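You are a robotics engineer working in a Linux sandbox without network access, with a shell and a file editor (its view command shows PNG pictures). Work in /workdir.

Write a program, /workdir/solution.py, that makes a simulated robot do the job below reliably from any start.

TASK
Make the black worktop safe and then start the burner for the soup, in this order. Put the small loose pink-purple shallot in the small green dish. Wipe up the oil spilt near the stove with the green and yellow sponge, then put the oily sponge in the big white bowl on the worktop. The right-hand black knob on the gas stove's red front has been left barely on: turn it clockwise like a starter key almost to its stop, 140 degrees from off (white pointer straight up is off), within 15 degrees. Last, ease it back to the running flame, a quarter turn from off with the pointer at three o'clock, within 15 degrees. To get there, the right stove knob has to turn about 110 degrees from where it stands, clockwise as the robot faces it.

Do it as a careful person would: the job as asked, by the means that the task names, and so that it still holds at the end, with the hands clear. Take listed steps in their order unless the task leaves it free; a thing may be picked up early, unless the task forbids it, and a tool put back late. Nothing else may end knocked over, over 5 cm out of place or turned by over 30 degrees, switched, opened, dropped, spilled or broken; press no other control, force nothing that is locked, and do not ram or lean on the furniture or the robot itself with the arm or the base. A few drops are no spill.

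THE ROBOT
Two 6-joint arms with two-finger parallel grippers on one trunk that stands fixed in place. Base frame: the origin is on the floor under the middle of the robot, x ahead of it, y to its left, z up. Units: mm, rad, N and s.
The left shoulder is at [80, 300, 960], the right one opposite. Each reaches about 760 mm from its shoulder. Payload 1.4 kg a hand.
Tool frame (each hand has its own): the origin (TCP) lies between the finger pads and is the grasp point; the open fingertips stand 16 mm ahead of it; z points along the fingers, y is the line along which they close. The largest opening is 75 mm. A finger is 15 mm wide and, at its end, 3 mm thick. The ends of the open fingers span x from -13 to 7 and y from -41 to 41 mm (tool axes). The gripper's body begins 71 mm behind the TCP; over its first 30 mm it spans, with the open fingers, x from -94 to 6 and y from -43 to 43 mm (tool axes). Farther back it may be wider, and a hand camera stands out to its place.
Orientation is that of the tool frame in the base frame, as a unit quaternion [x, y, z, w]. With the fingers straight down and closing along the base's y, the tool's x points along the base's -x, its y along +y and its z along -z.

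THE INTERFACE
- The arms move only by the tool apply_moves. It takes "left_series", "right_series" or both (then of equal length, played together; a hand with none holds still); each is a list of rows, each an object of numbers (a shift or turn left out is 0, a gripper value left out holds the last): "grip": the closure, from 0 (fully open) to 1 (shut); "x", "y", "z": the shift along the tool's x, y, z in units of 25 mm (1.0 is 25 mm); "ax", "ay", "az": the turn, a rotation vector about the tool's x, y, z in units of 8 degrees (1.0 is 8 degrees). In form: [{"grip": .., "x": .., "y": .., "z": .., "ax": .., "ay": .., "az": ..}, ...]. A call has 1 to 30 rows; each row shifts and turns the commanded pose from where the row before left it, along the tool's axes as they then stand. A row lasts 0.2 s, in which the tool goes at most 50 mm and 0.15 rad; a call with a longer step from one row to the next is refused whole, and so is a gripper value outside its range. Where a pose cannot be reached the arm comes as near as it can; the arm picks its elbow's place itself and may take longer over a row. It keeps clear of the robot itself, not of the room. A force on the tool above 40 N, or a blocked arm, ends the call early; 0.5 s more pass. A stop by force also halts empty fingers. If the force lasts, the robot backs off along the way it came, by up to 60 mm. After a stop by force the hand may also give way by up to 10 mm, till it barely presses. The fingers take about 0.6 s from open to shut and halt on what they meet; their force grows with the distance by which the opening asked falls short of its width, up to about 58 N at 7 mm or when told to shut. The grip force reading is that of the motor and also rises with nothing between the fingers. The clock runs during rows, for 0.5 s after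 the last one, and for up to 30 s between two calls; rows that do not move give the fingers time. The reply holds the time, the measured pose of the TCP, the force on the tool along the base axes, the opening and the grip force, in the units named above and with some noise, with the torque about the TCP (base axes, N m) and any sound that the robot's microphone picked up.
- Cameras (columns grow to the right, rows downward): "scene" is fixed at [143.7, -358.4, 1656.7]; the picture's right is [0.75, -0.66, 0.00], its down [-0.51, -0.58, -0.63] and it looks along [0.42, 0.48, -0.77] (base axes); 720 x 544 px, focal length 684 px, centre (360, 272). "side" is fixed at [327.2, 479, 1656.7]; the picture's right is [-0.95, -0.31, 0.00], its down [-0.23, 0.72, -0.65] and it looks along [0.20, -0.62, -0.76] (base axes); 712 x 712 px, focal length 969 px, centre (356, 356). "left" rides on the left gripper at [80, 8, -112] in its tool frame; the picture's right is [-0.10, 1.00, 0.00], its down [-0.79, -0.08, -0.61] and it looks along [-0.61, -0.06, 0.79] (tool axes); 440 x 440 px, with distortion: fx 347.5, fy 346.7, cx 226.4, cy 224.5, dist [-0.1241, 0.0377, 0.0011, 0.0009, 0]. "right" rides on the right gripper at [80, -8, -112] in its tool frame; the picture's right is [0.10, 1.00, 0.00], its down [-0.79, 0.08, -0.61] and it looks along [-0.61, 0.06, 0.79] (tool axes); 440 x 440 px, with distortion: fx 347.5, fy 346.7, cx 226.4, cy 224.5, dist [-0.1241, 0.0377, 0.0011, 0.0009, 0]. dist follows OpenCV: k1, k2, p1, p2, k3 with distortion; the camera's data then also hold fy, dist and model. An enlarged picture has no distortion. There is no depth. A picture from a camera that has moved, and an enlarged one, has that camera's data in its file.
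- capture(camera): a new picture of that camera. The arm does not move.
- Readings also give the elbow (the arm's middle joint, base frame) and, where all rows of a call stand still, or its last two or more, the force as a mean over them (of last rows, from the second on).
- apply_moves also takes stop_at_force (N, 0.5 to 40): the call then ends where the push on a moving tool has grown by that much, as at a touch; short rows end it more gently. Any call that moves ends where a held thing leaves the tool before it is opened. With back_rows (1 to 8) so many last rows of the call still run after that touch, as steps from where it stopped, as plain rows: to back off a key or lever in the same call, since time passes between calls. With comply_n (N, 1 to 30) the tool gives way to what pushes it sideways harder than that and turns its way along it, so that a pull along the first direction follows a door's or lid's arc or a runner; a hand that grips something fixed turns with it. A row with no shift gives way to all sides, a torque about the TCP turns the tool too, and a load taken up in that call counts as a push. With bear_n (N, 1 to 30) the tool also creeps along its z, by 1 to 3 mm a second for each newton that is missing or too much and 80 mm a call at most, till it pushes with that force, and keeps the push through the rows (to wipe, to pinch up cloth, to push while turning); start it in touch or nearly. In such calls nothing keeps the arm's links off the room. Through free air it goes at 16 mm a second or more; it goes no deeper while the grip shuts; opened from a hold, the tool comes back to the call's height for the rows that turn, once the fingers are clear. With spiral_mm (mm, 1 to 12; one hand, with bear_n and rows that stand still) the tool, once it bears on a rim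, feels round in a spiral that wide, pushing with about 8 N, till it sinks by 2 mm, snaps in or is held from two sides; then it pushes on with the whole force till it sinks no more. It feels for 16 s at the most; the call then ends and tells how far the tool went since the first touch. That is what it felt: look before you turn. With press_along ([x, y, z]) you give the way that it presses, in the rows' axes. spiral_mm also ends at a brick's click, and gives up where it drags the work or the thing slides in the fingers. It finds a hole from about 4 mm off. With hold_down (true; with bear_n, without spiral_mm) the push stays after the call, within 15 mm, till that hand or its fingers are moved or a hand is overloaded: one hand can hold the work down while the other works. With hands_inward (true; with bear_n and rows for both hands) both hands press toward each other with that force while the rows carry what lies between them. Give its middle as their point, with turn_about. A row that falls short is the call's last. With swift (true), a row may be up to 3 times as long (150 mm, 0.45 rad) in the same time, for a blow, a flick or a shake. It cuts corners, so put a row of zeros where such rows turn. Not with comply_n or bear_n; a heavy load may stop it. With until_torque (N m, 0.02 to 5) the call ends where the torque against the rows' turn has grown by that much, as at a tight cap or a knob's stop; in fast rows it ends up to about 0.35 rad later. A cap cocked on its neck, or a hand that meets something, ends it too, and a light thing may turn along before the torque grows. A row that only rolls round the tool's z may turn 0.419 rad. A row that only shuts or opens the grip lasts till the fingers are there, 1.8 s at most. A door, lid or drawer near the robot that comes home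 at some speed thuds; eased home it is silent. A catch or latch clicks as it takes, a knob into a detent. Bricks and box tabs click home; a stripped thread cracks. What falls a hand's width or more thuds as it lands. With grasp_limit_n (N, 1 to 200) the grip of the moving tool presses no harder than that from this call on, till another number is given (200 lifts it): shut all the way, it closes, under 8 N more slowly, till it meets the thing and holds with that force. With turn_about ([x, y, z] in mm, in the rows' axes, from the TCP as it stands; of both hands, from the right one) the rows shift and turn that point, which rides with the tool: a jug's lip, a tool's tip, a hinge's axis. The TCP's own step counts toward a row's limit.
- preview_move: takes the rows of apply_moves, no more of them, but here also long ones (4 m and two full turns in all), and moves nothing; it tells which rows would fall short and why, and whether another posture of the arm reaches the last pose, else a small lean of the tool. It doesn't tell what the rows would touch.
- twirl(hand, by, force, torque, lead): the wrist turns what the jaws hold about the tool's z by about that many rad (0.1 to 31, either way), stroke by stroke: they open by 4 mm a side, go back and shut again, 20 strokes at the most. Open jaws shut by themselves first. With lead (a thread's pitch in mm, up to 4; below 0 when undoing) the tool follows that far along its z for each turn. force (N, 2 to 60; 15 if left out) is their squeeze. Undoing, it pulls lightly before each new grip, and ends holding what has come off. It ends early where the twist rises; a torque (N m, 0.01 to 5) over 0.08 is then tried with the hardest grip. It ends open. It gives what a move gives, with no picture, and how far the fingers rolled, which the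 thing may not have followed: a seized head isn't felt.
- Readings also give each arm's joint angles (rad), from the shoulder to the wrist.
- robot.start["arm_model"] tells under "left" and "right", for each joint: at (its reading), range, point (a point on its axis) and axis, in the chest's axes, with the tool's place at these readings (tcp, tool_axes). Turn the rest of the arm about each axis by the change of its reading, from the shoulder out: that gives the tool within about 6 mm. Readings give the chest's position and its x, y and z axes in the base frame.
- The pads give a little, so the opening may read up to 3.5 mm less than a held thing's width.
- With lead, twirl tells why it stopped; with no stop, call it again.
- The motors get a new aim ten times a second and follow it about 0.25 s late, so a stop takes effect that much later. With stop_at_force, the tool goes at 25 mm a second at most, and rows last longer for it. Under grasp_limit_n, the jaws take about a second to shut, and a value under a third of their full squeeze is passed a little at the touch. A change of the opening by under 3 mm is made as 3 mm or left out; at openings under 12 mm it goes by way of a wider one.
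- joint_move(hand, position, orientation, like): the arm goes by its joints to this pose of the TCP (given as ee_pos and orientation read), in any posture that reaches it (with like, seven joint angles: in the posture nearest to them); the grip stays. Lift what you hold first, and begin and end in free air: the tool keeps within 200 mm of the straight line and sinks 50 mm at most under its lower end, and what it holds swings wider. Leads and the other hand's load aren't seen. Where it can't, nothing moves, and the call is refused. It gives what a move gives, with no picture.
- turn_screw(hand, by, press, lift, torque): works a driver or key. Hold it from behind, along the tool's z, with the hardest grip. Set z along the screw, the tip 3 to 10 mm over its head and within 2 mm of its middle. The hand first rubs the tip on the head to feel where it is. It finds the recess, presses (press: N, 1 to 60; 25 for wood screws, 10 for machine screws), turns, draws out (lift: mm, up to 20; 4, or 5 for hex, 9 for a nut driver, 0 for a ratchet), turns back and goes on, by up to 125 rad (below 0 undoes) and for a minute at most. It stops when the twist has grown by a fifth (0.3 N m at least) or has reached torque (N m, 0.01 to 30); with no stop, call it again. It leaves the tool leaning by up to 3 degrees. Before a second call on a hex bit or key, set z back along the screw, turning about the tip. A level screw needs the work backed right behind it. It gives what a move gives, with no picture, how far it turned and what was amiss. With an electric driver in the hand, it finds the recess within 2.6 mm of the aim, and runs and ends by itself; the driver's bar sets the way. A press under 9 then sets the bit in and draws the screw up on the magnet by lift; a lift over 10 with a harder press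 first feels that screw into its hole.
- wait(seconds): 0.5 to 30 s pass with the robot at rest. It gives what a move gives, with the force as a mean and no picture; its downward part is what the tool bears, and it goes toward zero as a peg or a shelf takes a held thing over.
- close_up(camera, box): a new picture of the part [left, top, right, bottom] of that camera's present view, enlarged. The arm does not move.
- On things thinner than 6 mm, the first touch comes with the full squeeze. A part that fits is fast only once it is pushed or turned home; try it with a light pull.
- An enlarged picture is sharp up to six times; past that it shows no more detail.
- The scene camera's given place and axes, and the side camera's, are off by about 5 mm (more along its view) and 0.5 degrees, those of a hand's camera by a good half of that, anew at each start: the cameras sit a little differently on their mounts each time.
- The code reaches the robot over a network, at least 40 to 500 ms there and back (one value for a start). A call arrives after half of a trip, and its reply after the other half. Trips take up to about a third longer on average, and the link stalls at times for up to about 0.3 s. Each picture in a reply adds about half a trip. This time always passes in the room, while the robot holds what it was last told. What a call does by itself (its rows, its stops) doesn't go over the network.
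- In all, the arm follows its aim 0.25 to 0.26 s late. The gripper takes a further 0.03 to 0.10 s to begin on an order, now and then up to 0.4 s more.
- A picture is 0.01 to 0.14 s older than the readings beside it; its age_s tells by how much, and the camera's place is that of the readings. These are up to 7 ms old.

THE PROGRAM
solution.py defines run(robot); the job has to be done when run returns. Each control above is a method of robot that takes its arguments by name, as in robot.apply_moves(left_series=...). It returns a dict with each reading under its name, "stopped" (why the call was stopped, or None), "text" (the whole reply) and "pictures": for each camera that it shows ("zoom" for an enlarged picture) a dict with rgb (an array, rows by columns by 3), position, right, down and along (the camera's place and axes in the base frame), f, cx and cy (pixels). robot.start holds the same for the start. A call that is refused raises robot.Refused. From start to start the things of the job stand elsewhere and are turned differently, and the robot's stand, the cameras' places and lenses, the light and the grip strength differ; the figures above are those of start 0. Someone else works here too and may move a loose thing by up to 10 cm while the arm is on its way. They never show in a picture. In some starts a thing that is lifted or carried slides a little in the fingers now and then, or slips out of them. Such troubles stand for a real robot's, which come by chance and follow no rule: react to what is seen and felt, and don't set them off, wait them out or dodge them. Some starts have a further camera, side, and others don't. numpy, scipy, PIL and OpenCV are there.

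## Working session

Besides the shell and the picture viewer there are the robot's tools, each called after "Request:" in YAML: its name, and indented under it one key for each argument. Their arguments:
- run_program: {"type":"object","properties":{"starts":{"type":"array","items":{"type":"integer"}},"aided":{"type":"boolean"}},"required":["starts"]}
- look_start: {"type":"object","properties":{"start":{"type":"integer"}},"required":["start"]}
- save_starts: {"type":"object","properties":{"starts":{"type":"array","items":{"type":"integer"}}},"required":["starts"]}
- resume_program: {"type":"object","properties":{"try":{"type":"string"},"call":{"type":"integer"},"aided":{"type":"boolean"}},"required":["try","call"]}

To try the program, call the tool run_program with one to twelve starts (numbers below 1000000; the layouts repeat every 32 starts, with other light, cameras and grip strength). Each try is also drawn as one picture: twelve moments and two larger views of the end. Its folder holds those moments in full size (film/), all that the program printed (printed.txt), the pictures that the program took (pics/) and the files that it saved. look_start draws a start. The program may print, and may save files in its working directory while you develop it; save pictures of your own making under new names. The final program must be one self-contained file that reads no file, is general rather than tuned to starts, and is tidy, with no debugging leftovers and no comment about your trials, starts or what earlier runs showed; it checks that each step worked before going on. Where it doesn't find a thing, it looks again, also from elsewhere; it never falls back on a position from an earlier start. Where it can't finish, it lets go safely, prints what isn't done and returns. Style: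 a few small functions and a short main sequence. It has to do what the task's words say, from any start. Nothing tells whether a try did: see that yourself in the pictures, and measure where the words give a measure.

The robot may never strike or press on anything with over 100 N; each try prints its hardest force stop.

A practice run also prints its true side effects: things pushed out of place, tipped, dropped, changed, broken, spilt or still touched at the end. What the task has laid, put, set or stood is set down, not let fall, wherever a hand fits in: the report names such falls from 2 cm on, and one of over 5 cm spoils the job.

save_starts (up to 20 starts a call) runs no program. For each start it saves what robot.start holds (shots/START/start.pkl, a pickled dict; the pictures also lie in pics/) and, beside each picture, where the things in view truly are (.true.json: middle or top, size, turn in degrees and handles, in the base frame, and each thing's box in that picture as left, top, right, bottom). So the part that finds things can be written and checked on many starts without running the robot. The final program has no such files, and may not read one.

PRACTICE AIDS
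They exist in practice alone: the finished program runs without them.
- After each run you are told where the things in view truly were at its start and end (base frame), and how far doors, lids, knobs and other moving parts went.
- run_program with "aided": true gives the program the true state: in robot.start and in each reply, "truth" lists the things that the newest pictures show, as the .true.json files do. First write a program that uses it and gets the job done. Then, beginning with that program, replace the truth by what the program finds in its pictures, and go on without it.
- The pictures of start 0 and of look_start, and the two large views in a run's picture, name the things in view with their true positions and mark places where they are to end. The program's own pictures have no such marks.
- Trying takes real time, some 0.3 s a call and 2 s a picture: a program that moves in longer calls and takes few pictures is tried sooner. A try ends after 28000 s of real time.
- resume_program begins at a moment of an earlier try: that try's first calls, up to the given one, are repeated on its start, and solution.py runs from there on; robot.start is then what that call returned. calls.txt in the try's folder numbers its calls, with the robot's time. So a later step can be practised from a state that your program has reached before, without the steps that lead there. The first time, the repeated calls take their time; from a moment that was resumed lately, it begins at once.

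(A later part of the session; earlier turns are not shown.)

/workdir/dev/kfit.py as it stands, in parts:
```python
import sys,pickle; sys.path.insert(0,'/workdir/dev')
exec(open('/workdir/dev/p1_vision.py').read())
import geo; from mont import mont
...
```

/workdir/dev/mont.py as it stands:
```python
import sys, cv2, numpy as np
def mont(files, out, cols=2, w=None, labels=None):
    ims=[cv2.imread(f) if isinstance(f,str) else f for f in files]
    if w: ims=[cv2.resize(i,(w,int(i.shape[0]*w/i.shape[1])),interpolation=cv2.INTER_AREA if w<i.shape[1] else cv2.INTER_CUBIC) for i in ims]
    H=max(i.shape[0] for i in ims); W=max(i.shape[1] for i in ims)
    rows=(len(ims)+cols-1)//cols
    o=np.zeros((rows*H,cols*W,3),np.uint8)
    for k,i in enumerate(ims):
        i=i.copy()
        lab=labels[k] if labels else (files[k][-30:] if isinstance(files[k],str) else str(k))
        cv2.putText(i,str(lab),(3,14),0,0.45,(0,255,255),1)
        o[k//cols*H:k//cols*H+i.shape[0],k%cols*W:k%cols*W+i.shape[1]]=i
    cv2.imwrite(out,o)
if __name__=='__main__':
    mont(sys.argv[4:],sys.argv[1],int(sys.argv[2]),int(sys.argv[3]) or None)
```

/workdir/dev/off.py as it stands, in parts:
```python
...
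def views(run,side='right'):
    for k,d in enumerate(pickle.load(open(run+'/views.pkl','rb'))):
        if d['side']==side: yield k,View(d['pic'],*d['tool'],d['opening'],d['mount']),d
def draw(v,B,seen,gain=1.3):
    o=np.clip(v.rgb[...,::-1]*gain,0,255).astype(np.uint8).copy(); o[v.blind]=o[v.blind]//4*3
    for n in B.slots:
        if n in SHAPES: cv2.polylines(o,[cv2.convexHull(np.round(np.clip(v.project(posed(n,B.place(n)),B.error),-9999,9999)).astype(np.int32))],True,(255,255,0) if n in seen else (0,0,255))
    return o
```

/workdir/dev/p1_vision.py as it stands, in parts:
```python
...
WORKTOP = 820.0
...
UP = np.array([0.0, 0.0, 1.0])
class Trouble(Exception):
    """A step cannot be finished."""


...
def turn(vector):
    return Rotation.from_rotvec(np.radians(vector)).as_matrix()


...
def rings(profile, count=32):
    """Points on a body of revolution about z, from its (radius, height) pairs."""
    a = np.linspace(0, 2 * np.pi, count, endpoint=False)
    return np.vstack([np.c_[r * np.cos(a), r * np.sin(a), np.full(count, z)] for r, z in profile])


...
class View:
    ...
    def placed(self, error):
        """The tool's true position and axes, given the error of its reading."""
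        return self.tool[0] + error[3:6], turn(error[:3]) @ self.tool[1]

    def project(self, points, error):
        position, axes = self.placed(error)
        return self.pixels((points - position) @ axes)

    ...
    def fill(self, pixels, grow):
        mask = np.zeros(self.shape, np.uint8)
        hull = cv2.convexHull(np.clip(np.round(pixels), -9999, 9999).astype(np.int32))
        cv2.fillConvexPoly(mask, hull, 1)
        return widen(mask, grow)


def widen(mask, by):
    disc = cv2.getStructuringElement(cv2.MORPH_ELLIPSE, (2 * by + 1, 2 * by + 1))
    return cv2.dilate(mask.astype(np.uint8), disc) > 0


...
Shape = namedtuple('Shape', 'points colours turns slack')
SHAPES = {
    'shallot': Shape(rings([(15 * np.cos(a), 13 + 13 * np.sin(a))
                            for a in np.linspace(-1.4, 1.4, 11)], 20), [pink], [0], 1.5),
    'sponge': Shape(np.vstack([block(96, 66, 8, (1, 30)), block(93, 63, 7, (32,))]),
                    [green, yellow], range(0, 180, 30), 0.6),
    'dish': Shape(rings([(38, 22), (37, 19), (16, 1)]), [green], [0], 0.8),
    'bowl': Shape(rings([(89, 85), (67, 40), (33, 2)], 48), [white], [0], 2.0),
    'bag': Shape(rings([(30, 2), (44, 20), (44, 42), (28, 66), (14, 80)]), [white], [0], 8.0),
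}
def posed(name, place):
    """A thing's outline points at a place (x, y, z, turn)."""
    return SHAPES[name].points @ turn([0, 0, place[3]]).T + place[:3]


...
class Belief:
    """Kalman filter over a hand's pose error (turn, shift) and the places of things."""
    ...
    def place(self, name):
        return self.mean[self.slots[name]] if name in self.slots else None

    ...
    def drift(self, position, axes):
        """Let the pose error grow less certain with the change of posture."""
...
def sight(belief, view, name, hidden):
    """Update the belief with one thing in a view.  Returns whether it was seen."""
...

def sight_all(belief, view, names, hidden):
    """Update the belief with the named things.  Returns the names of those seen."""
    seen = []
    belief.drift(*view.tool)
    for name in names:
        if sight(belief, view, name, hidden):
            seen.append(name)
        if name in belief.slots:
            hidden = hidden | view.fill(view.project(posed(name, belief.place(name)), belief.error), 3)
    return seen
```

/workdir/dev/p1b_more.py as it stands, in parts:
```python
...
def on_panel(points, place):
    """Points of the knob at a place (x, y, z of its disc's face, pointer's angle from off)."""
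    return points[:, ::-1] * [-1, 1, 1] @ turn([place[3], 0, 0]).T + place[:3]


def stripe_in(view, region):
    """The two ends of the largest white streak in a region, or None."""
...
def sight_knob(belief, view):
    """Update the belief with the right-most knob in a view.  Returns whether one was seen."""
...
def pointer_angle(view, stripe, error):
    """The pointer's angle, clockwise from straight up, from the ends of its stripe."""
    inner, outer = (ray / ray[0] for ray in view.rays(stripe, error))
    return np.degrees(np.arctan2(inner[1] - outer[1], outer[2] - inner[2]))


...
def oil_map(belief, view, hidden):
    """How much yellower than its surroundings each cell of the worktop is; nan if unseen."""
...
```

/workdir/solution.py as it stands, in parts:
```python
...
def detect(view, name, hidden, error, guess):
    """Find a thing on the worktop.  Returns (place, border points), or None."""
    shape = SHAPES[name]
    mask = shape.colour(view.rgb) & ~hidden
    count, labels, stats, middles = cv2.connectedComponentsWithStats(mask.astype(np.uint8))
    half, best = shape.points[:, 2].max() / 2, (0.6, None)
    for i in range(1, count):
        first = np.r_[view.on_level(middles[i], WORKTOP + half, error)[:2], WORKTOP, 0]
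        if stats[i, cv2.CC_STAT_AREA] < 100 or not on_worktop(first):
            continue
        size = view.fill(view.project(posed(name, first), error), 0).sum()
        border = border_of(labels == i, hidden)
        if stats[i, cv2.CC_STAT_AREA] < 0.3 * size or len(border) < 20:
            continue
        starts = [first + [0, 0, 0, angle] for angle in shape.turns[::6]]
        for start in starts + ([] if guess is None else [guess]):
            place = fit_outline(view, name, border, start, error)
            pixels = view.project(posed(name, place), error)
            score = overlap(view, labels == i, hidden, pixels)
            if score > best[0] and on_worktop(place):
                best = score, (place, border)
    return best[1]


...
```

```bash
cd /workdir; cat dev/p1b_more.py; cat dev/p2_hand.py
```

```text
# ---------------------------------------------------------------- the knob

KNOB = np.vstack([rings([(21, -3), (21, 0)], 48), block(40, 12, 3, (0, 14))])
STRIPE = np.array([[5.2, 0, 15], [19, 0, 15]])


def on_panel(points, place):
    """Points of the knob at a place (x, y, z of its disc's face, pointer's angle from off)."""
    return points[:, ::-1] * [-1, 1, 1] @ turn([place[3], 0, 0]).T + place[:3]


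def stripe_in(view, region):
    """The two ends of the largest white streak in a region, or None."""
    light = view.rgb.min(2) * region
    found = blobs(light > (light.max() + np.median(light[region])) / 2, 12) if region.any() else []
    if not found:
        return None
    points = pixels_of(found[0])
    middle = points.mean(0)
    spread, axes = np.linalg.eigh(np.cov(points.T))
    along = (points - middle) @ axes[:, 1]
    return middle + np.outer([along.min(), along.max()], axes[:, 1]) if spread[1] > 4 * spread[0] else None


def knobs_in(view):
    """Each black knob on a red front, as (mask, ends of its stripe, inner end first)."""
    r, g, b = cv2.split(view.rgb)
    red = strong(r - g, np.maximum(8, 0.08 * r)) & (g < b + 0.4 * (r - g)) & ~view.blind
    knobs = []
    for front in blobs(red, 1500):
        inside = view.fill(pixels_of(front), 0) & ~view.blind
        black = inside & ~red & (r < 1.15 * np.median(r[front]))
        for blob in blobs(widen(~widen(~closed(black, 3), 3), 3), 300):
            whole = view.fill(pixels_of(blob), 0)
            stripe = stripe_in(view, ~widen(~whole, 1))
            if stripe is not None and blob.sum() > 0.7 * whole.sum():
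                order = np.argsort(np.linalg.norm(stripe - pixels_of(whole).mean(0), axis=1))
                knobs.append((whole, stripe[order]))
    return knobs


def sight_knob(belief, view):
    """Update the belief with the right-most knob in a view.  Returns whether one was seen."""
    belief.drift(*view.tool)
    error, known, seen = belief.error, belief.place('knob'), []
    for mask, stripe in knobs_in(view):
        distance = 21 * view.lens[0, 0] / np.sqrt(mask.sum() / np.pi)
        middle = view.eye_at(error) + distance * view.rays(pixels_of(mask).mean(0), error)
        place, border = np.r_[middle, pointer_angle(view, stripe, error)], border_of(mask, view.blind)
        if len(border) < 30:
            continue

        def misfit(error, where, border=border, stripe=stripe):
            ends = view.project(on_panel(STRIPE, where), error) - stripe
            return np.r_[outline_misfit(view, border, on_panel(KNOB, where), 0.4, error),
                         ends.ravel() / 1.5]
        fit = least_squares(lambda where: misfit(error, where), place, max_nfev=30)
        if fit.cost < 15 and (known is None or np.linalg.norm(fit.x[:3] - known[:3]) < 60):
            seen.append((fit.x, misfit))
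    if seen:
        place, misfit = min(seen, key=lambda found: found[0][1])
        if known is None or not belief.update('knob', misfit, place, limit=25):
            belief.guess('knob', place, (60, 60, 60, 30))
            belief.update('knob', misfit, place)
    return bool(seen)


def pointer_angle(view, stripe, error):
    """The pointer's angle, clockwise from straight up, from the ends of its stripe."""
    inner, outer = (ray / ray[0] for ray in view.rays(stripe, error))
    return np.degrees(np.arctan2(inner[1] - outer[1], outer[2] - inner[2]))


# ---------------------------------------------------------------- the oil

CELLS = np.mgrid[440:760:2, -300:240:2, WORKTOP:WORKTOP + 1].transpose(1, 2, 3, 0)[:, :, 0]


def oil_map(belief, view, hidden):
    """How much yellower than its surroundings each cell of the worktop is; nan if unseen."""
    for name in set(belief.slots) & set(SHAPES):
        points = posed(name, belief.place(name))
        mirrored = points * [1, 1, -1] + 2 * WORKTOP * UP
        hidden = hidden | view.fill(view.project(np.vstack([points, mirrored]), belief.error), 8)
    r, g, b = cv2.split(cv2.GaussianBlur(view.rgb, (0, 0), 1.2))
    score = np.minimum(r, g) - b
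    score[widen(hidden | (view.rgb.max(2) > 130), 4)] = np.nan
    where = view.project(CELLS, belief.error).astype(np.float32)
    score = cv2.remap(score, where, None, cv2.INTER_LINEAR, borderValue=np.nan)
    nearest = distance_transform_edt(np.isnan(score), return_indices=True)[1]
    levels = np.clip(np.nan_to_num(score[tuple(nearest)]) * 5 + 100, 0, 255).astype(np.uint8)
    return score - (cv2.medianBlur(levels, 61) - 100.0) / 5


# ---------------------------------------------------------------- the hands

def hand_boxes(opening):
    """Boxes (low corner, high corner) in the tool frame that enclose the hand."""
    h = opening / 2
    finger = np.array([[[-13, h, 2], [7, h + 4, 16]], [[-32, h, -22], [7, h + 9, 2]],
                       [[-66, h, -71], [7, h + 27, -22]]])
    body = np.array([[[-94, -48, -101], [8, 48, -71]], [[-115, -38, -200], [0, 38, -101]],
                     [[0, -22, -128], [97, 22, -96]]])
    return np.vstack([np.sort(finger * [1, -1, 1], 1), finger, body])


def clearance(position, axes, opening, points):
    """The gap between the hand at a pose and the nearest of some points."""
    boxes = hand_boxes(opening)
    local = ((points - position) @ axes)[:, None]
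    beyond = np.maximum(boxes[:, 0] - local, local - boxes[:, 1])
    return (np.linalg.norm(np.maximum(beyond, 0), axis=2) + np.minimum(beyond.max(2), 0)).min()


def hang(axes, boxes):
    """How far the lowest corner of some boxes lies under the TCP."""
    return -(boxes * axes[2]).min(1).sum(1).min()


class Hand:
    """One arm with its camera.  Poses given to it and by it are believed true poses."""

    def __init__(self, robot, side):
        self.robot, self.side, self.reply = robot, side, robot.start
        self.belief = Belief()
        self.mount = np.zeros(3)
        self.mount = find_mount(self.view_in(robot.start))
        self.pillar = np.array(robot.start['arm_model'][side]['point'][1]) - [20, 0, 0]
        self.pillar += robot.start['chest position']

    def reading(self, name):
        return np.array(self.reply[f'{self.side}_{name}'], float)

    @property
    def opening(self):
        return float(self.reading('grip_width'))

    def read_pose(self):
        return self.reading('ee_pos'), Rotation.from_quat(self.reading('orientation')).as_matrix()

    def pose(self):
        position, axes = self.read_pose()
        return position + self.belief.error[3:], turn(self.belief.error[:3]) @ axes

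    def as_read(self, position, axes):
        return position - self.belief.error[3:], turn(-self.belief.error[:3]) @ axes

    def heading(self, position):
        """The compass direction from the shoulder to a place."""
        return np.degrees(np.arctan2(*(position[:2] - self.pillar[:2])[::-1]))

    def reach(self, position, axes):
        """How far a pose lies inside the arm's limits, in mm or degrees; below 0 outside."""
        position, axes = self.as_read(position, axes)
        wrist = position + axes @ [-44, 0, -166.3]
        plane = turn([0, 0, self.heading(wrist)])
        (out, _, up), (x, y, z) = (wrist - self.pillar) @ plane, axes.T @ plane
        pitch = np.arctan2(z[0], z[2]) % (2 * np.pi)
        hinge = np.array([np.cos(pitch), 0, -np.sin(pitch)])
        out, up = out - 20 - 74 * np.sin(pitch), up - 74 * np.cos(pitch)
        span = np.hypot(out, up)
        bend = np.arccos(min(1, (span ** 2 + 252.3 ** 2 - 264 ** 2) / (2 * span * 252.3)))
        joints = (pitch - np.arctan2(out, up) - bend - 0.2403, np.arcsin(z[1]),
                  np.arctan2(hinge @ y, hinge @ x))
        return min(512 - span, *(np.array([88, 88, 118]) - abs(np.degrees(joints))))

    def view_in(self, reply):
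        return View(reply['pictures'][self.side], *self.read_pose(), self.opening, self.mount)

    def look(self):
        return self.view_in(self.robot.capture(camera=self.side))

    def play(self, rows, **options):
        """Run rows.  Returns whether they ran to their end."""
        for first in range(0, len(rows), 30):
            series = {f'{self.side}_series': rows[first:first + 30]}
            self.reply = self.robot.apply_moves(**series, **options)
            if self.reply['stopped']:
                return False
        return True

    def follow(self, poses, pace, **options):
        """Go through poses in straight lines, at this many mm a row."""
        rows, (position, axes) = [], self.read_pose()
        for pose in poses:
            aim, aim_axes = self.as_read(*pose)
            way, spin = aim - position, turn_between(axes, aim_axes)
            count = 1 + int(max(np.linalg.norm(way), 4 * np.linalg.norm(spin)) / pace)
            for _ in range(count):
                step = np.r_[way @ axes / 25, spin / 8] / count
                rows.append(dict(zip(('x', 'y', 'z', 'ax', 'ay', 'az'), step.tolist())))
                axes = axes @ turn(spin / count)
            position = aim
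        return self.play(rows + [{'x': 0.0}] * 2, **options)

    def move(self, position, axes, within=6.0, pace=25.0):
        """Go to a pose and correct for the joints' give.  Returns whether nothing was hit."""
        for _ in range(5):
            now, now_axes = self.pose()
            off = np.linalg.norm(turn_between(now_axes, axes))
            if np.linalg.norm(position - now) < within and off < 0.5 + within / 2:
                break
            if not self.follow([(position, axes)], pace):
                return False
        return True

    def grip(self, opening, force=200):
        """Set the opening, or shut on a thing with this force.  Returns the opening."""
        self.play([{'grip': 1 - opening / OPEN}] + [{'x': 0.0}] * 3, grasp_limit_n=force)
        return self.opening
```

```bash
cd /workdir; cat dev/x1.py; echo ------; cat dev/x2.py; echo ------; cat dev/devlog.py; echo -----; cat dev/off.py
```

```text
SURVEY = [((420, -200, 1000), lean(15, 10)), ((450, -130, 1000), lean(24, 15)), ((480, -150, 960), lean(20, 20))]
def watch(hand, names=('shallot','sponge','dish','bowl'), held=None):
    view = hand.look()
    hidden = view.blind if held is None else view.blind | view.fill(view.pixels(held), 6)
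    return sight_all(hand.belief, view, names, hidden)

def cloud(hand, names):
    out=[]
    for n in names:
        p=hand.belief.place(n)
        if p is None: continue
        P=posed(n,p); out.append(P); out.append((P-p[:3])*[.6,.6,1]+p[:3])
        if n=='sponge':
            g=np.array(list(product(np.linspace(-48,48,9),np.linspace(-33,33,7),(16,32)))); out.append(g@turn([0,0,p[3]]).T+p[:3])
    return np.vstack(out)

def best_pose(hand, options, opening, obstacles):
    body = hand_boxes(opening)[-3:]
    def merit(o):
        position, axes, penalty = o
        reach = min(hand.reach(position + lift * UP, axes) for lift in (0, 40))
        if reach<-10: return -1e3+reach,reach,0
        gap = min(clearance(position, axes, opening, obstacles), position[2] - hang(axes, body) - WORKTOP + 6)
        return 4 * min(reach, 8) + 3 * min(gap, 14) - penalty, reach, gap
    b = max(options, key=lambda o: merit(o)[0])
    log('   best', b[0], merit(b), b[2], 'z', b[1][:,2]*10)
    return b[:2]

def lift(hand, z):
    p,R=hand.pose(); hand.move(np.r_[p[:2],z],R,pace=12)

def fixed(robot):
    robot.capture(camera='scene')

def run(robot):
    hand = Hand(robot,'right'); B=hand.belief
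    for p,R in SURVEY:
        hand.move(np.array(p,float),R,within=12); watch(hand)
    # shallot
    hand.grip(56)
    def shallot_pose():
        s=B.place('shallot')[:3]; opts=[]
        for dh,t in product(range(-40,41,10),range(20,51,5)):
            R=lean(hand.heading(s)+dh,t); up=16*np.cos(np.radians(t))+7*np.sin(np.radians(t))+3
            opts.append((s+UP*13-R[:,2]*(up-13)/np.cos(np.radians(t)),R,abs(dh)*0.2+abs(t-30)*0.3))
        return best_pose(hand,opts,56,cloud(hand,('sponge','dish','bowl')))
    p,R=shallot_pose(); s0=B.place('shallot')[:3]
    for dz,w in ((70,6),(30,3),(0,2)):
        for k in range(3):
            s=B.place('shallot')[:3]
            if np.linalg.norm(s-s0)>15:
                log('moved'); lift(hand,910); p,R=shallot_pose(); s0=s; hand.move(p+UP*70,R); watch(hand); continue
            hand.move(p+(s-s0)*[1,1,0]+UP*dz,R,within=w,pace=20 if dz>50 else 8); watch(hand)
            if np.linalg.norm(B.place('shallot')[:2]-s[:2])<3: break
    P,Q=hand.pose(); off=(B.place('shallot')[:3]+UP*13-P)@Q; log('offset',off); off[1]=0
    log('grip',hand.grip(0,20))
    lift(hand,885); held=rings([(17*np.cos(a),17*np.sin(a)) for a in np.linspace(-1.4,1.4,7)],12)+off
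    watch(hand,('sponge','dish','bowl'),held)
    d=B.place('dish')[:3]; opts=[]
    for dh,t,r,up in product(range(-40,31,10),range(30,66,5),(0,-25,25),(0,6,12)):
        R=lean(hand.heading(d)+dh,t,r); opts.append((d+UP*(27+up+abs(r)*0.25)-R@off,R,abs(dh)*0.15+abs(t-30)*0.2+up+abs(r)*0.3))
    p,R=best_pose(hand,opts,36,cloud(hand,('sponge','bowl')))
    for dz,w in ((40,4),(15,3),(0,2)):
        hand.move(p+(B.place('dish')[:3]-d)*[1,1,0]+UP*dz,R,within=w,pace=15 if dz>30 else 6); watch(hand,('sponge','dish','bowl'),held)
    hand.grip(38); watch(hand)
    P,Q=hand.pose(); hand.move(P+UP*40-Q[:,2]*20,Q,pace=10); hand.grip(75); watch(hand)
    hand.move(np.array(SURVEY[2][0],float),SURVEY[2][1]); watch(hand)
    # sponge
    def sponge_pose():
        s=B.place('sponge'); opts=[]
        for flip,t,c in product((0,180),(30,35,40,45,50),(0,-6,6)):
            R=lean(s[3]+flip,t,0,c); opts.append((s[:3]+turn([0,0,s[3]+flip])@[-18,0,21],R,(50-t)+abs(c)+abs((s[3]+flip+180)%360-180)*0.05))
        return best_pose(hand,opts,75,cloud(hand,('dish','bowl')))
    for dz,w in ((70,6),(38,2),(0,2)):
        for k in range(3):
            s=B.place('sponge'); p,R=sponge_pose()
            hand.move(p+UP*dz,R,within=w,pace=20 if dz>50 else 8); watch(hand)
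            if np.linalg.norm(B.place('sponge')[:2]-s[:2])<2: break
    P,Q=hand.pose(); s=B.place('sponge'); held=(posed('sponge',s)-P)@Q; mid=(s[:3]-P)@Q; frame=Q.T@turn([0,0,np.degrees(np.arctan2(Q[1,2],Q[0,2]))]); log('mid',mid)
    log('grip',hand.grip(0,25)); hand.look()
    lift(hand,875); hand.look(); fixed(robot)
    oil=np.r_[np.array(_STATE['truth']['right stove knob']['centre'][:2])+[-48,-190],820]
    R=turn([0,0,15])@frame.T
    def at(dx,dy,dz=0): return oil+[dx,dy,dz]-R@mid,R
    hand.move(*at(0,-90,30)); hand.move(*at(0,-90,5),within=3,pace=8); hand.look()
    down=(hand.read_pose()[1].T@-UP).tolist()
    hand.play([{'x':0.0}]*6,bear_n=6,press_along=down); hand.look(); fixed(robot)
    z=hand.pose()[0][2]-at(0,0)[0][2]; log('dz',z)
    hand.follow([at(0,30,z)],10,bear_n=6,press_along=down); hand.look(); fixed(robot)
    lift(hand,900); hand.move(*at(-20,-70,60)); hand.look(); fixed(robot)
    if 'side' in robot.start['pictures']: robot.capture(camera='side')
    # bowl
    b=B.place('bowl')[:3]; opts=[]
    for dh,t in product((-10,0,10),range(45,76,3)):
        R=lean(hand.heading(b)+dh,t); opts.append((b+UP*45-R@mid,R,t*0.5+abs(dh)*0.1))
    p,R=best_pose(hand,opts,75,cloud(hand,('dish',)))
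    P,Q=hand.pose(); hand.move(np.r_[P[:2],945],R); hand.look(); hand.move(np.r_[p[:2],940],R); hand.look(); fixed(robot)
    hand.move(p,R,within=3,pace=6); hand.look(); fixed(robot)
    hand.grip(75); hand.look(); fixed(robot)
    P,Q=hand.pose(); hand.move(P-Q[:,2]*50+UP*40,Q,pace=10); hand.look()
    hand.move(np.array(SURVEY[1][0],float),SURVEY[1][1]); watch(hand)
------

SURVEY = [((420, -200, 1000), lean(15, 10)), ((450, -130, 1000), lean(24, 15)), ((480, -150, 960), lean(20, 20))]
def watch(hand, names=('shallot','sponge','dish','bowl'), held=None):
    view = hand.look()
    hidden = view.blind if held is None else view.blind | view.fill(view.pixels(held), 6)
    return sight_all(hand.belief, view, names, hidden)

def cloud(hand, names):
    out=[]
    for n in names:
        p=hand.belief.place(n)
        if p is None: continue
        P=posed(n,p); out.append(P); out.append((P-p[:3])*[.6,.6,1]+p[:3])
        if n=='sponge':
            g=np.array(list(product(np.linspace(-48,48,9),np.linspace(-33,33,7),(16,32)))); out.append(g@turn([0,0,p[3]]).T+p[:3])
    return np.vstack(out)

def best_pose(hand, options, opening, obstacles):
    body = hand_boxes(opening)[-3:]
    def merit(o):
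        position, axes, penalty = o
        reach = min(hand.reach(position + lift * UP, axes) for lift in (0, 40))
        if reach<-10: return -1e3+reach,reach,0
        gap = min(clearance(position, axes, opening, obstacles), position[2] - hang(axes, body) - WORKTOP + 6)
        return 4 * min(reach, 8) + 3 * min(gap, 14) - penalty, reach, gap
    b = max(options, key=lambda o: merit(o)[0])
    log('   best', b[0], merit(b), b[2], 'z', b[1][:,2]*10)
    return b[:2]

def lift(hand, z):
    p,R=hand.pose(); hand.move(np.r_[p[:2],z],R,pace=12)

def fixed(robot):
    robot.capture(camera='scene')


def run(robot):
    hand = Hand(robot,'right'); B=hand.belief
    hand.move(np.array([410,-290,990.]),lean(0,10),within=12); watch(hand)
    for p,R in SURVEY[1:]:
        hand.move(np.array(p,float),R,within=12); watch(hand)
    hand.move(np.array([500,-60,950.]),lean(28,15),within=12); watch(hand)
    s=B.place('sponge'); h=hand.heading(s[:3]); d=(h-s[3]+90)%180-90; d=np.clip(d,-70,70); log('twist',d)
    hand.grip(48)
    def at(a,z):
        R=lean(h+a,35); return np.r_[s[:2],z]-R@[3,0,16],R
    hand.move(*at(-d/2,890)); watch(hand); s=B.place('sponge')
    hand.move(*at(-d/2,858),within=3,pace=8); hand.follow([at(-d/2,842)],4); hand.look()
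    hand.follow([at(a,843) for a in np.linspace(-d/2,d/2,8)[1:]],16); hand.look()
    lift(hand,910); watch(hand)
    hand.grip(75); hand.move(np.array(SURVEY[0][0],float),SURVEY[0][1]); watch(hand)
    left=Hand(robot,'left'); K=np.array(_STATE['truth']['right stove knob']['centre'])+[13,0,0]
    left.move(np.array([400,260,980.]),lean(0,15),within=20); left.look()
    left.move(np.array([470,200,960.]),lean(-5,50),within=10); left.look()
    def kp(a,back): return K-[23+back,0,0],turn([a-90,0,0])@lean(0,68)
    left.move(kp(30,110)[0]+UP*20,kp(30,0)[1]); left.look()
    left.move(*kp(30,50),within=3); left.look()
    left.move(*kp(30,15),within=2,pace=8); left.look()
    left.move(*kp(30,0),within=2,pace=5); left.look()
    left.grip(0,40); left.look()
    for a0,a1 in ((30,60),(60,100),(100,125),(125,137),(137,110),(110,90)):
        left.follow([kp(a,0) for a in np.linspace(a0,a1,6)[1:]],20); left.look()
        Q=left.pose()[1]; log('hand angle',np.degrees(np.arctan2(-Q[1,1],Q[2,1]))%180)
    left.grip(62); left.look()
    left.move(*kp(90,50)); left.look()
------


# ================================================================ DEV ONLY
import pickle as _pickle, traceback as _tb, os as _os, sys as _sys
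np.set_printoptions(suppress=True, precision=1, linewidth=220)
_LOG = open('log.txt', 'w'); _VIEWS = []; _STATE = {'truth': {}, 'calls': 0}
def log(*a):
    print(*a, file=_LOG, flush=True)
class _Robot:
    def __init__(s, r):
        s._r = r; s.start = r.start; s.Refused = r.Refused; s._note(r.start)
    def _note(s, rep):
        for t in rep.get('truth') or []:
            if t['name'] == 'spatula': continue
            old = _STATE['truth'].get(t['name'])
            if old is not None and 'centre' in t and np.linalg.norm(np.subtract(old['centre'], t['centre'])) > 2.5:
                log('      TRUTH', t['name'], np.array(t['centre']).astype(int))
            if old is not None and abs(old.get('now', 0) - t.get('now', 0)) > 0.9:
                log('      TRUTH', t['name'], 'now', t['now'])
            _STATE['truth'][t['name']] = t
    def __getattr__(s, n):
        f = getattr(s._r, n)
        def g(**k):
            rep = f(**k); _STATE['calls'] += 1
            if 'time' in rep:
                h = 'left' if 'left_series' in k or k.get('hand') == 'left' else 'right'
                opts = {a: np.round(b, 2).tolist() for a, b in k.items() if 'series' not in a and a != 'hand'}
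                extra = [l for l in rep['text'].split('\n') if not l.startswith(('left_', 'right_', 'chest', 'time', 'left joints', 'right joints'))]
                log(f"  #{_STATE['calls']} t={rep['time']} {h[0]} n={len(k.get(h + '_series', []))} {opts or ''} p={rep[h + '_ee_pos']} F={rep[h + '_ft_force']} T={rep[h + '_wrist_torque']} w={rep[h + '_grip_width']} g={rep[h + '_finger_force']}", rep['stopped'] or '', ' | '.join(extra)[:300])
            elif n != 'capture' or k['camera'] in ('scene', 'side'):
                log(f"  #{_STATE['calls']} {n} {k}")
            s._note(rep)
            return rep
        return g
_NAMES = {'sponge': 'sponge', 'dish': 'sauce dish', 'shallot': 'shallot', 'bowl': 'noodle bowl'}
_look = Hand.look
def _dev_look(self):
    rep = self.robot.capture(camera=self.side)
    v = self.view_in(rep); v.n = len(_VIEWS)
    _VIEWS.append(dict(side=self.side, pic=rep['pictures'][self.side], tool=v.tool, opening=self.opening, mount=self.mount, error=self.belief.error.copy(),
                       truth=dict(_STATE['truth']), call=_STATE['calls'], where=_sys._getframe(2).f_code.co_name, places={n: self.belief.place(n) for n in self.belief.slots}))
    return v
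Hand.look = _dev_look
_sight_all = sight_all
def sight_all(belief, v, names, hidden):
    seen = _sight_all(belief, v, names, hidden)
    T = _STATE['truth']
    log(f'    view {v.n} err', belief.error, ' '.join(f"{n}{'*' if n in seen else ''}{belief.place(n)[[0,1,3]] if n=='sponge' else belief.place(n)[:2]}" + (f"d{belief.place(n)[:2] - T[_NAMES[n]]['centre'][:2]}" if _NAMES[n] in T else '') for n in _NAMES if n in belief.slots))
    _VIEWS[v.n].update(after=belief.error.copy(), seen=seen, places_after={n: belief.place(n) for n in belief.slots})
    o = np.clip(v.rgb[..., ::-1] * 1.3, 0, 255).astype(np.uint8).copy(); o[hidden] = o[hidden] // 4 * 3
    for n in belief.slots:
        if n in SHAPES:
            cv2.polylines(o, [cv2.convexHull(np.round(np.clip(v.project(posed(n, belief.place(n)), belief.error), -9999, 9999)).astype(np.int32))], True, (255, 255, 0) if n in seen else (0, 0, 255))
    cv2.imwrite(f'v{v.n:03d}.jpg', o)
    return seen
_run = run
def run(robot):
    try:
        _run(_Robot(robot))
    except Exception:
        log(_tb.format_exc()); print(_tb.format_exc()[-600:])
    _pickle.dump(_VIEWS, open('views.pkl', 'wb'))
-----
import sys,pickle,time,glob; sys.path.insert(0,'/workdir/dev')
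import os
exec(''.join(open(f'/workdir/dev/{p}.py').read() for p in ('p1_vision','p1b_more') if os.path.exists(f'/workdir/dev/{p}.py')))
from mont import mont
np.set_printoptions(suppress=True,precision=1,linewidth=220)
NM={'sponge':'sponge','dish':'sauce dish','shallot':'shallot','bowl':'noodle bowl','bag':'bag of garlic'}
def views(run,side='right'):
    for k,d in enumerate(pickle.load(open(run+'/views.pkl','rb'))):
        if d['side']==side: yield k,View(d['pic'],*d['tool'],d['opening'],d['mount']),d
def draw(v,B,seen,gain=1.3):
    o=np.clip(v.rgb[...,::-1]*gain,0,255).astype(np.uint8).copy(); o[v.blind]=o[v.blind]//4*3
    for n in B.slots:
        if n in SHAPES: cv2.polylines(o,[cv2.convexHull(np.round(np.clip(v.project(posed(n,B.place(n)),B.error),-9999,9999)).astype(np.int32))],True,(255,255,0) if n in seen else (0,0,255))
    return o
```

View /workdir/start0/pics/000_scene.png

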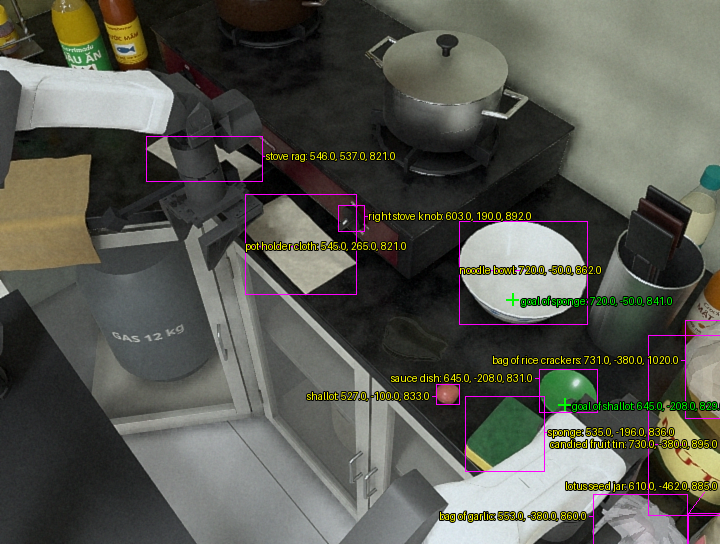

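```bash
cd /workdir; ls runs runs/*|head -60; cat dev/geo.py; cat dev/t5.py; cat dev/t4.py; cat shots/0/pics/000_scene.true.json | head -c 3000
```

```text
runs:
003_start0
004_start0
004_start1
004_start10
004_start20
005_start0
006_start2
006_start26
006_start29

runs/003_start0:
calls.txt
film
film.png
log.pkl
pics
printed.txt
solution.py

runs/004_start0:
calls.txt
film
film.png
log.pkl
pics
printed.txt
solution.py

runs/004_start1:
calls.txt
film
film.png
log.pkl
pics
printed.txt
solution.py

runs/004_start10:
calls.txt
film
film.png
log.pkl
pics
printed.txt
solution.py

runs/004_start20:
calls.txt
film
film.png
log.pkl
pics
printed.txt
solution.py

runs/005_start0:
calls.txt
film
film.png
import numpy as np, cv2, pickle, json, glob
def project(pic, P):
    d = np.atleast_2d(P) - pic['position']
    z = d @ pic['along']; x = d @ pic['right'] / z; y = d @ pic['down'] / z
    if pic.get('dist') is not None:
        k1,k2,p1,p2,k3 = pic['dist']; r2 = x*x+y*y; g = 1+k1*r2+k2*r2*r2+k3*r2**3
        x, y = x*g+2*p1*x*y+p2*(r2+2*x*x), y*g+p1*(r2+2*y*y)+2*p2*x*y
    return np.stack([pic['f']*x+pic['cx'], pic.get('fy',pic['f'])*y+pic['cy']], -1)
def ortho(pic, z=820, x0=440, x1=900, y0=-480, y1=400, s=1.0):
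    X,Y=np.meshgrid(np.arange(x1,x0,-s),np.arange(y1,y0,-s),indexing='ij')
    uv=project(pic,np.stack([X.ravel(),Y.ravel(),np.full(X.size,z)],1)).reshape(*X.shape,2).astype(np.float32)
    return cv2.remap(pic['rgb'],uv[...,0],uv[...,1],cv2.INTER_LINEAR)
def start(s): return pickle.load(open(f'/workdir/shots/{s}/start.pkl','rb'))
def truth(s):
    T={}
    for f in glob.glob(f'/workdir/shots/{s}/pics/*.true.json'):
        for t in json.load(open(f))['things']: T[t['name']]=t
    return T
exec(open('/workdir/dev/off.py').read())
GRID=np.stack(np.meshgrid(np.arange(450,720,2.),np.arange(-250,200,2.),[820.],indexing='ij'),-1)[:,:,0]
ims=[]
for run,ks in (('runs/006_start26',(1,3)),('runs/006_start29',(3,)),('runs/006_start2',(1,3)),('runs/005_start0',(1,))):
    B=Belief()
    for k,v,d in views(run):
        if k>max(ks): break
        sight_all(B,v,list(SHAPES),v.blind)
        if k not in ks: continue
        K=np.array(d['truth']['right stove knob']['centre']); rel=GRID[...,:2]-K[:2]-[-48,-190]
        rgb=cv2.GaussianBlur(v.rgb,(0,0),1.2); rgb[widen(v.blind|(v.rgb.max(2)>120),3)]=np.nan
        uv=v.project(GRID,B.error).astype(np.float32); m=cv2.remap(rgb,uv[...,0],uv[...,1],1,borderValue=(np.nan,)*3)
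        def at(dx,dy): return np.nanmean(m[np.linalg.norm(rel-[dx,dy],axis=2)<12],0)
        print(run,k,'oil',at(12,-10),at(-20,5),'brown',at(-35,-70),'left',at(-20,65),'far',at(60,-30))
        r,g,b=cv2.split(m)
        for sc in (g-b, 2*g-r-b, 3*g-2*r-b, (g-b)/(g+10)*70):
            sc=sc-np.nanmedian(sc); o=cv2.applyColorMap(np.clip(np.nan_to_num(sc)*10+40,0,255).astype(np.uint8),cv2.COLORMAP_JET); o[np.isnan(sc)]=0; ims.append(o[::-1,::-1][20:,50:190].copy())
mont(ims,'/workdir/dev/m1.png',8,200)
exec(open('/workdir/dev/off.py').read())
ims=[]
for run,ks in (('runs/006_start26',(1,2,3)),('runs/006_start29',(1,2,3)),('runs/006_start2',(1,2,3)),('runs/005_start0',(1,2,13,28))):
    B=Belief(); maps=[]
    for k,v,d in views(run):
        if k>max(ks): break
        if 'after' in d: sight_all(B,v,list(SHAPES),v.blind)
        if k in ks: maps.append(oil_map(B,v,v.blind))
    for m in (maps+[np.nanmean(maps,0)])[:4]:
        o=cv2.applyColorMap(np.clip(np.nan_to_num(m)*20+60,0,255).astype(np.uint8),cv2.COLORMAP_JET); o[np.isnan(m)]=0; ims.append(o[::-1,::-1].copy())
mont(ims,'/workdir/dev/m1.png',4,340)
for run in ('runs/006_start26','runs/006_start29','runs/006_start2'):
    B=Belief()
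    for j,(k,v,d) in enumerate(views(run,'left')):
        if j<6: print(sight_knob(B,v),B.error,B.place('knob')-np.r_[d['truth']['right stove knob']['centre'],30] if B.slots else None)
{"time_s": 0.0, "things": [{"name": "shallot", "centre": [527.0, -100.0, 833.0], "size": [32.0, 28.0, 26.0], "yaw": -33.0, "tilt": 0, "foot_top_z": [820.0, 846.0], "box": [436, 384, 459, 404]}, {"name": "sauce dish", "centre": [645.0, -208.0, 831.0], "size": [76.0, 76.0, 22.0], "yaw": -10.0, "tilt": 0, "foot_top_z": [820.0, 842.0], "box": [539, 369, 597, 412]}, {"name": "sponge", "centre": [535.0, -196.0, 836.0], "corners": [[583.0, -221.0, 823.0], [576.0, -162.0, 823.0], [487.0, -171.0, 849.0], [494.0, -230.0, 823.0]], "top_z": 852.0, "box": [465, 396, 544, 471]}, {"name": "noodle bowl", "centre": [720.0, -50.0, 862.0], "size": [179.0, 170.0, 85.0], "yaw": -90.0, "tilt": 0, "foot_top_z": [820.0, 905.0], "box": [459, 221, 587, 324]}, {"name": "right stove knob", "centre": [603.0, 190.0, 892.0], "handles": [[595.0, 190.0, 892.0]], "moves": "turns", "axis": [1.0, 0.0, 0.0], "pivot": [611.0, 190.0, 892.0], "now": 30.0, "shut_open": [0.0, 150.0], "box": [338, 205, 364, 231]}, {"name": "pot holder cloth", "centre": [545.0, 265.0, 821.0], "corners": [[600.0, 362.0, 821.0], [501.0, 367.0, 821.0], [492.0, 167.0, 821.0], [591.0, 163.0, 822.0]], "top_z": 824.0, "own_corners": [[501.0, 367.0, 821.0], [492.0, 167.0, 821.0], [591.0, 163.0, 822.0], [600.0, 362.0, 821.0]], "lies_open": 1.0, "box": [245, 194, 356, 294]}, {"name": "bag of garlic", "centre": [553.0, -380.0, 860.0], "size": [100.0, 80.0, 80.0], "yaw": -90.0, "tilt": 0, "foot_top_z": [820.0, 900.0], "box": [593, 494, 687, 544]}, {"name": "lotus seed jar", "centre": [610.0, -462.0, 885.0], "size": [80.0, 80.0, 130.0], "yaw": -71.0, "tilt": 0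, "foot_top_z": [820.0, 950.0], "box": [688, 513, 720, 544]}, {"name": "hand cream tube", "centre": [560.0, -530.0, 935.0], "size": [72.0, 48.0, 230.0], "yaw": -80.0, "tilt": 0, "foot_top_z": [820.0, 1050.0]}, {"name": "stove rag", "centre": [546.0, 537.0, 821.0], "corners": [[612.0, 447.0, 822.0], [577.0, 644.0, 821.0], [479.0, 627.0, 821.0], [514.0, 431.0, 821.0]], "top_z": 823.0, "own_corners": [[479.0, 627.0, 821.0], [514.0, 431.0, 821.0], [612.0, 447.0, 822.0], [577.0, 644.0, 821.0]], "lies_open": 1.0, "box": [146, 136, 262, 181]}, {"name": "rice sack", "centre": [290.0, -410.0, 597.0], "size": [245.0, 103.0, 270.0], "yaw": -90.0, "tilt": 0, "foot_top_z": [462.0, 732.0]}, {"name": "fermented tofu jar", "centre": [637.0, -536.0, 870.0], "size": [68.0, 68.0, 100.0], "yaw": -90.0, "tilt": 0, "foot_top_z": [820.0, 920.0]}, {"name": "candied fruit tin", "centre": [730.0, -380.0, 895.0], "size": [170.0, 170.0, 150.0], "yaw": -80.0, "tilt": 0, "foot_top_z": [820.0, 970.0], "box": [648, 335, 720, 515]}, {"name": "bag of bags", "centre": [449.0, -441.0, 601.0], "size": [220.0, 85.0, 313.0], "yaw": -90.0, "tilt": 0, "foot_top_z": [445.0, 758.0]}, {"name": "lime soda can", "centre": [550.0, -630.0, 885.0], "size": [58.0, 58.0, 130.0], "yaw": -75.0, "tilt": 0, "foot_top_z": [820.0, 950.0]}, {"name": "bag of rice crackers", "centre": [731.0, -380.0, 1020.0], "size": [191.
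```

```bash
cd /workdir; cat > dev/t6.py <<'EOF'
exec(open('/workdir/dev/off.py').read())
ims=[]
for k,v,d in views('runs/005_start0'):
    if k in (16,17,18,21,22,23,24,25):
        print(k,v.tool[0],v.tool[1][:,2]*10,d['opening']); ims.append(draw(v,Belief(),[]))
mont(ims,'/workdir/dev/m1.png',4,300)
EOF
rm -f dev/m1.png; python3 dev/t6.py
```

```text
16 [ 516.8 -195.2  843.4] [ 7.9  0.4 -6.1] 74.9
17 [ 517.8 -194.9  846.8] [ 7.9  0.4 -6.1] 26.6
18 [ 518.1 -195.2  882. ] [ 7.9  0.4 -6.1] 23.4
21 [545.4   4.1 844.5] [ 8.1  1.  -5.8] 23.4
22 [516.6 -75.2 904.6] [ 7.7  1.7 -6.1] 23.4
23 [517.1 -75.9 951.1] [ 8.4  2.8 -4.6] 23.4
24 [708.4 -52.4 945.1] [ 8.4  2.8 -4.7] 23.4
25 [709.9 -52.  882.5] [ 8.4  2.9 -4.6] 23.4
```

View /workdir/dev/m1.png

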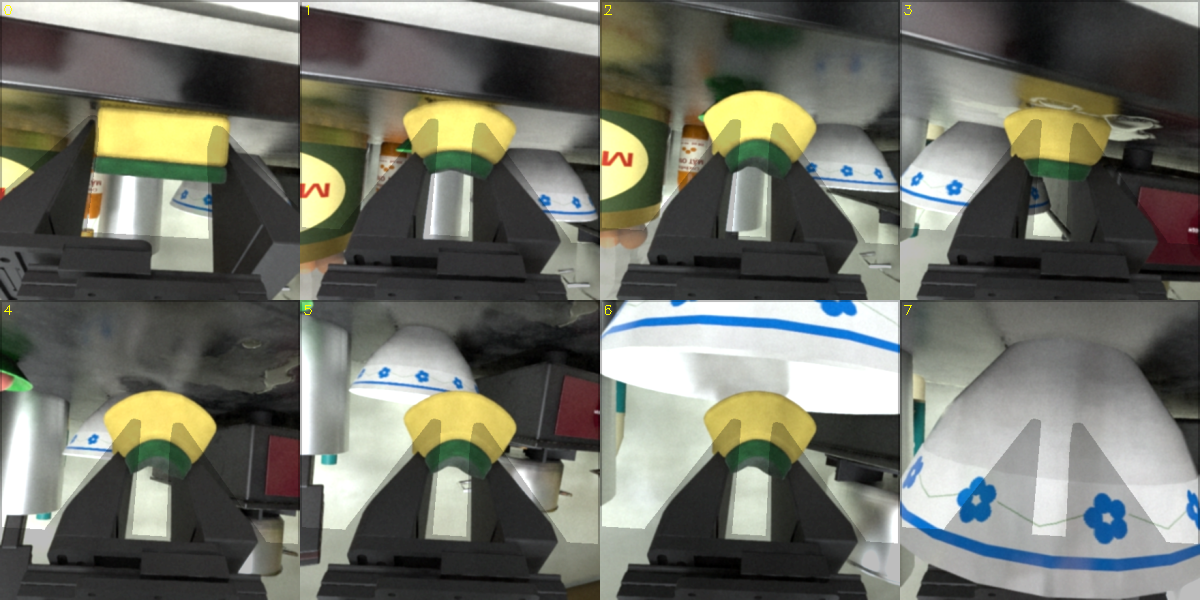

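```bash
cd /workdir; cp -r dev dev_backup1; python3 - <<'EOF'
import re
p='dev/p1_vision.py'; s=open(p).read()
s=s.replace('''    """A step cannot be finished."""''','''    """A step has gone wrong."""''')
s=s.replace('''    'bowl': Shape(rings([(89, 85), (67, 40), (33, 2)], 48), [white], [0], 2.0),
    'bag': Shape(''','''    'bowl': Shape(rings([(89, 85), (78, 62.5), (67, 40), (33, 2)], 48), [white], [0], 2.0),
    'garlic': Shape(''')
s=s.replace('''    return SHAPES[name].points @ turn([0, 0, place[3]]).T + place[:3]
''','''    shape = SHAPES[name]
    return shape.points @ turn([0, 0, place[3] if len(shape.turns) > 1 else 0]).T + place[:3]
''')
s=s.replace('''def sight_all(belief, view, names, hidden):
    """Update the belief with the named things.  Returns the names of those seen."""
    seen = []
    belief.drift(*view.tool)
    for name in names:
        if sight(belief, view, name, hidden):
''','''def sight_all(belief, view, taken):
    """Update the belief with the things not taken off the worktop.  Returns those seen."""
    seen, hidden = [], view.blind
    belief.drift(*view.tool)
    for name, shape in SHAPES.items():
        if name in taken:
            hidden = hidden | widen(np.any([colour(view.rgb) for colour in shape.colours], 0), 3)
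        elif sight(belief, view, name, hidden):
''')
open(p,'w').write(s)

p='dev/p1b_more.py'; s=open(p).read()
a=s.index('def oil_map'); b=s.index("    r, g, b = cv2.split(cv2.GaussianBlur(view.rgb, (0, 0), 1.2))")
s=s[:a]+'''def oil_map(belief, view, things):
    """How much yellower than its surroundings each cell of the worktop is; nan if unseen."""
    hidden = view.blind
    for name, points in things.items():
        hidden = hidden | view.fill(view.project(points, belief.error), 8)
        if name == 'sponge':
            mirrored = points * [1, 1, -1] + 2 * WORKTOP * UP
            hidden = hidden | view.fill(view.project(mirrored, belief.error), 8)
'''+s[b:]
open(p,'w').write(s)
EOF
cat > dev/t7.py <<'EOF'
exec(open('/workdir/dev/off.py').read())
ims=[]
for run in ('runs/006_start26','runs/006_start29','runs/006_start2'):
    B=Belief()
    for j,(k,v,d) in enumerate(views(run,'left')):
        if j<6: sight_knob(B,v); continue
        B.drift(*v.tool)
        P,R=v.placed(B.error)
        if j==6: K=(B.place('knob')[:3]-P)@R; ax=R.T@[-1,0,0]; print(K)
        face=v.fill(v.project(on_panel(rings([(22,15)]),np.r_[P+R@K,0]),B.error),0)&~v.blind
        st=stripe_in(v,face)
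        a=(pointer_angle(v,st,B.error)+15)%180-15 if st is not None else np.nan
        print(j,round(a,1),d['truth']['right stove knob']['now'],end=' | ')
        if run.endswith('29') and j in (6,8,10,12):
            o=draw(v,B,[]); cv2.drawContours(o,cv2.findContours(face.astype(np.uint8),0,1)[0],-1,(0,255,0))
            if st is not None: cv2.line(o,*[tuple(map(int,q)) for q in st],(0,0,255))
            ims.append(o[100:330,110:340])
    print()
mont(ims,'/workdir/dev/m1.png',4,260)
EOF
rm -f dev/m1.png; python3 dev/t7.py
```

```text
[-7.7 -1.3  4. ]
6 32.4 29.9 | 7 61.3 58.7 | 8 103.0 102.1 | 9 126.9 126.2 | 10 138.4 138.4 | 11 114.6 114.4 | 12 89.7 88.8 | 13 89.9 88.8 | 14 90.3 89.0 | 
[-5.3  1.1  9.5]
6 31.0 30.0 | 7 59.1 58.2 | 8 100.6 98.9 | 9 126.2 124.5 | 10 138.4 137.2 | 11 115.1 113.6 | 12 91.2 90.0 | 13 90.5 90.0 | 14 96.3 90.0 | 
[-7.7 -0.3  5.2]
6 31.6 29.9 | 7 59.5 58.3 | 8 102.2 101.9 | 9 126.5 126.6 | 10 137.2 138.6 | 11 115.1 114.6 | 12 92.2 92.7 | 13 93.2 92.7 | 14 82.9 92.7 | 
```

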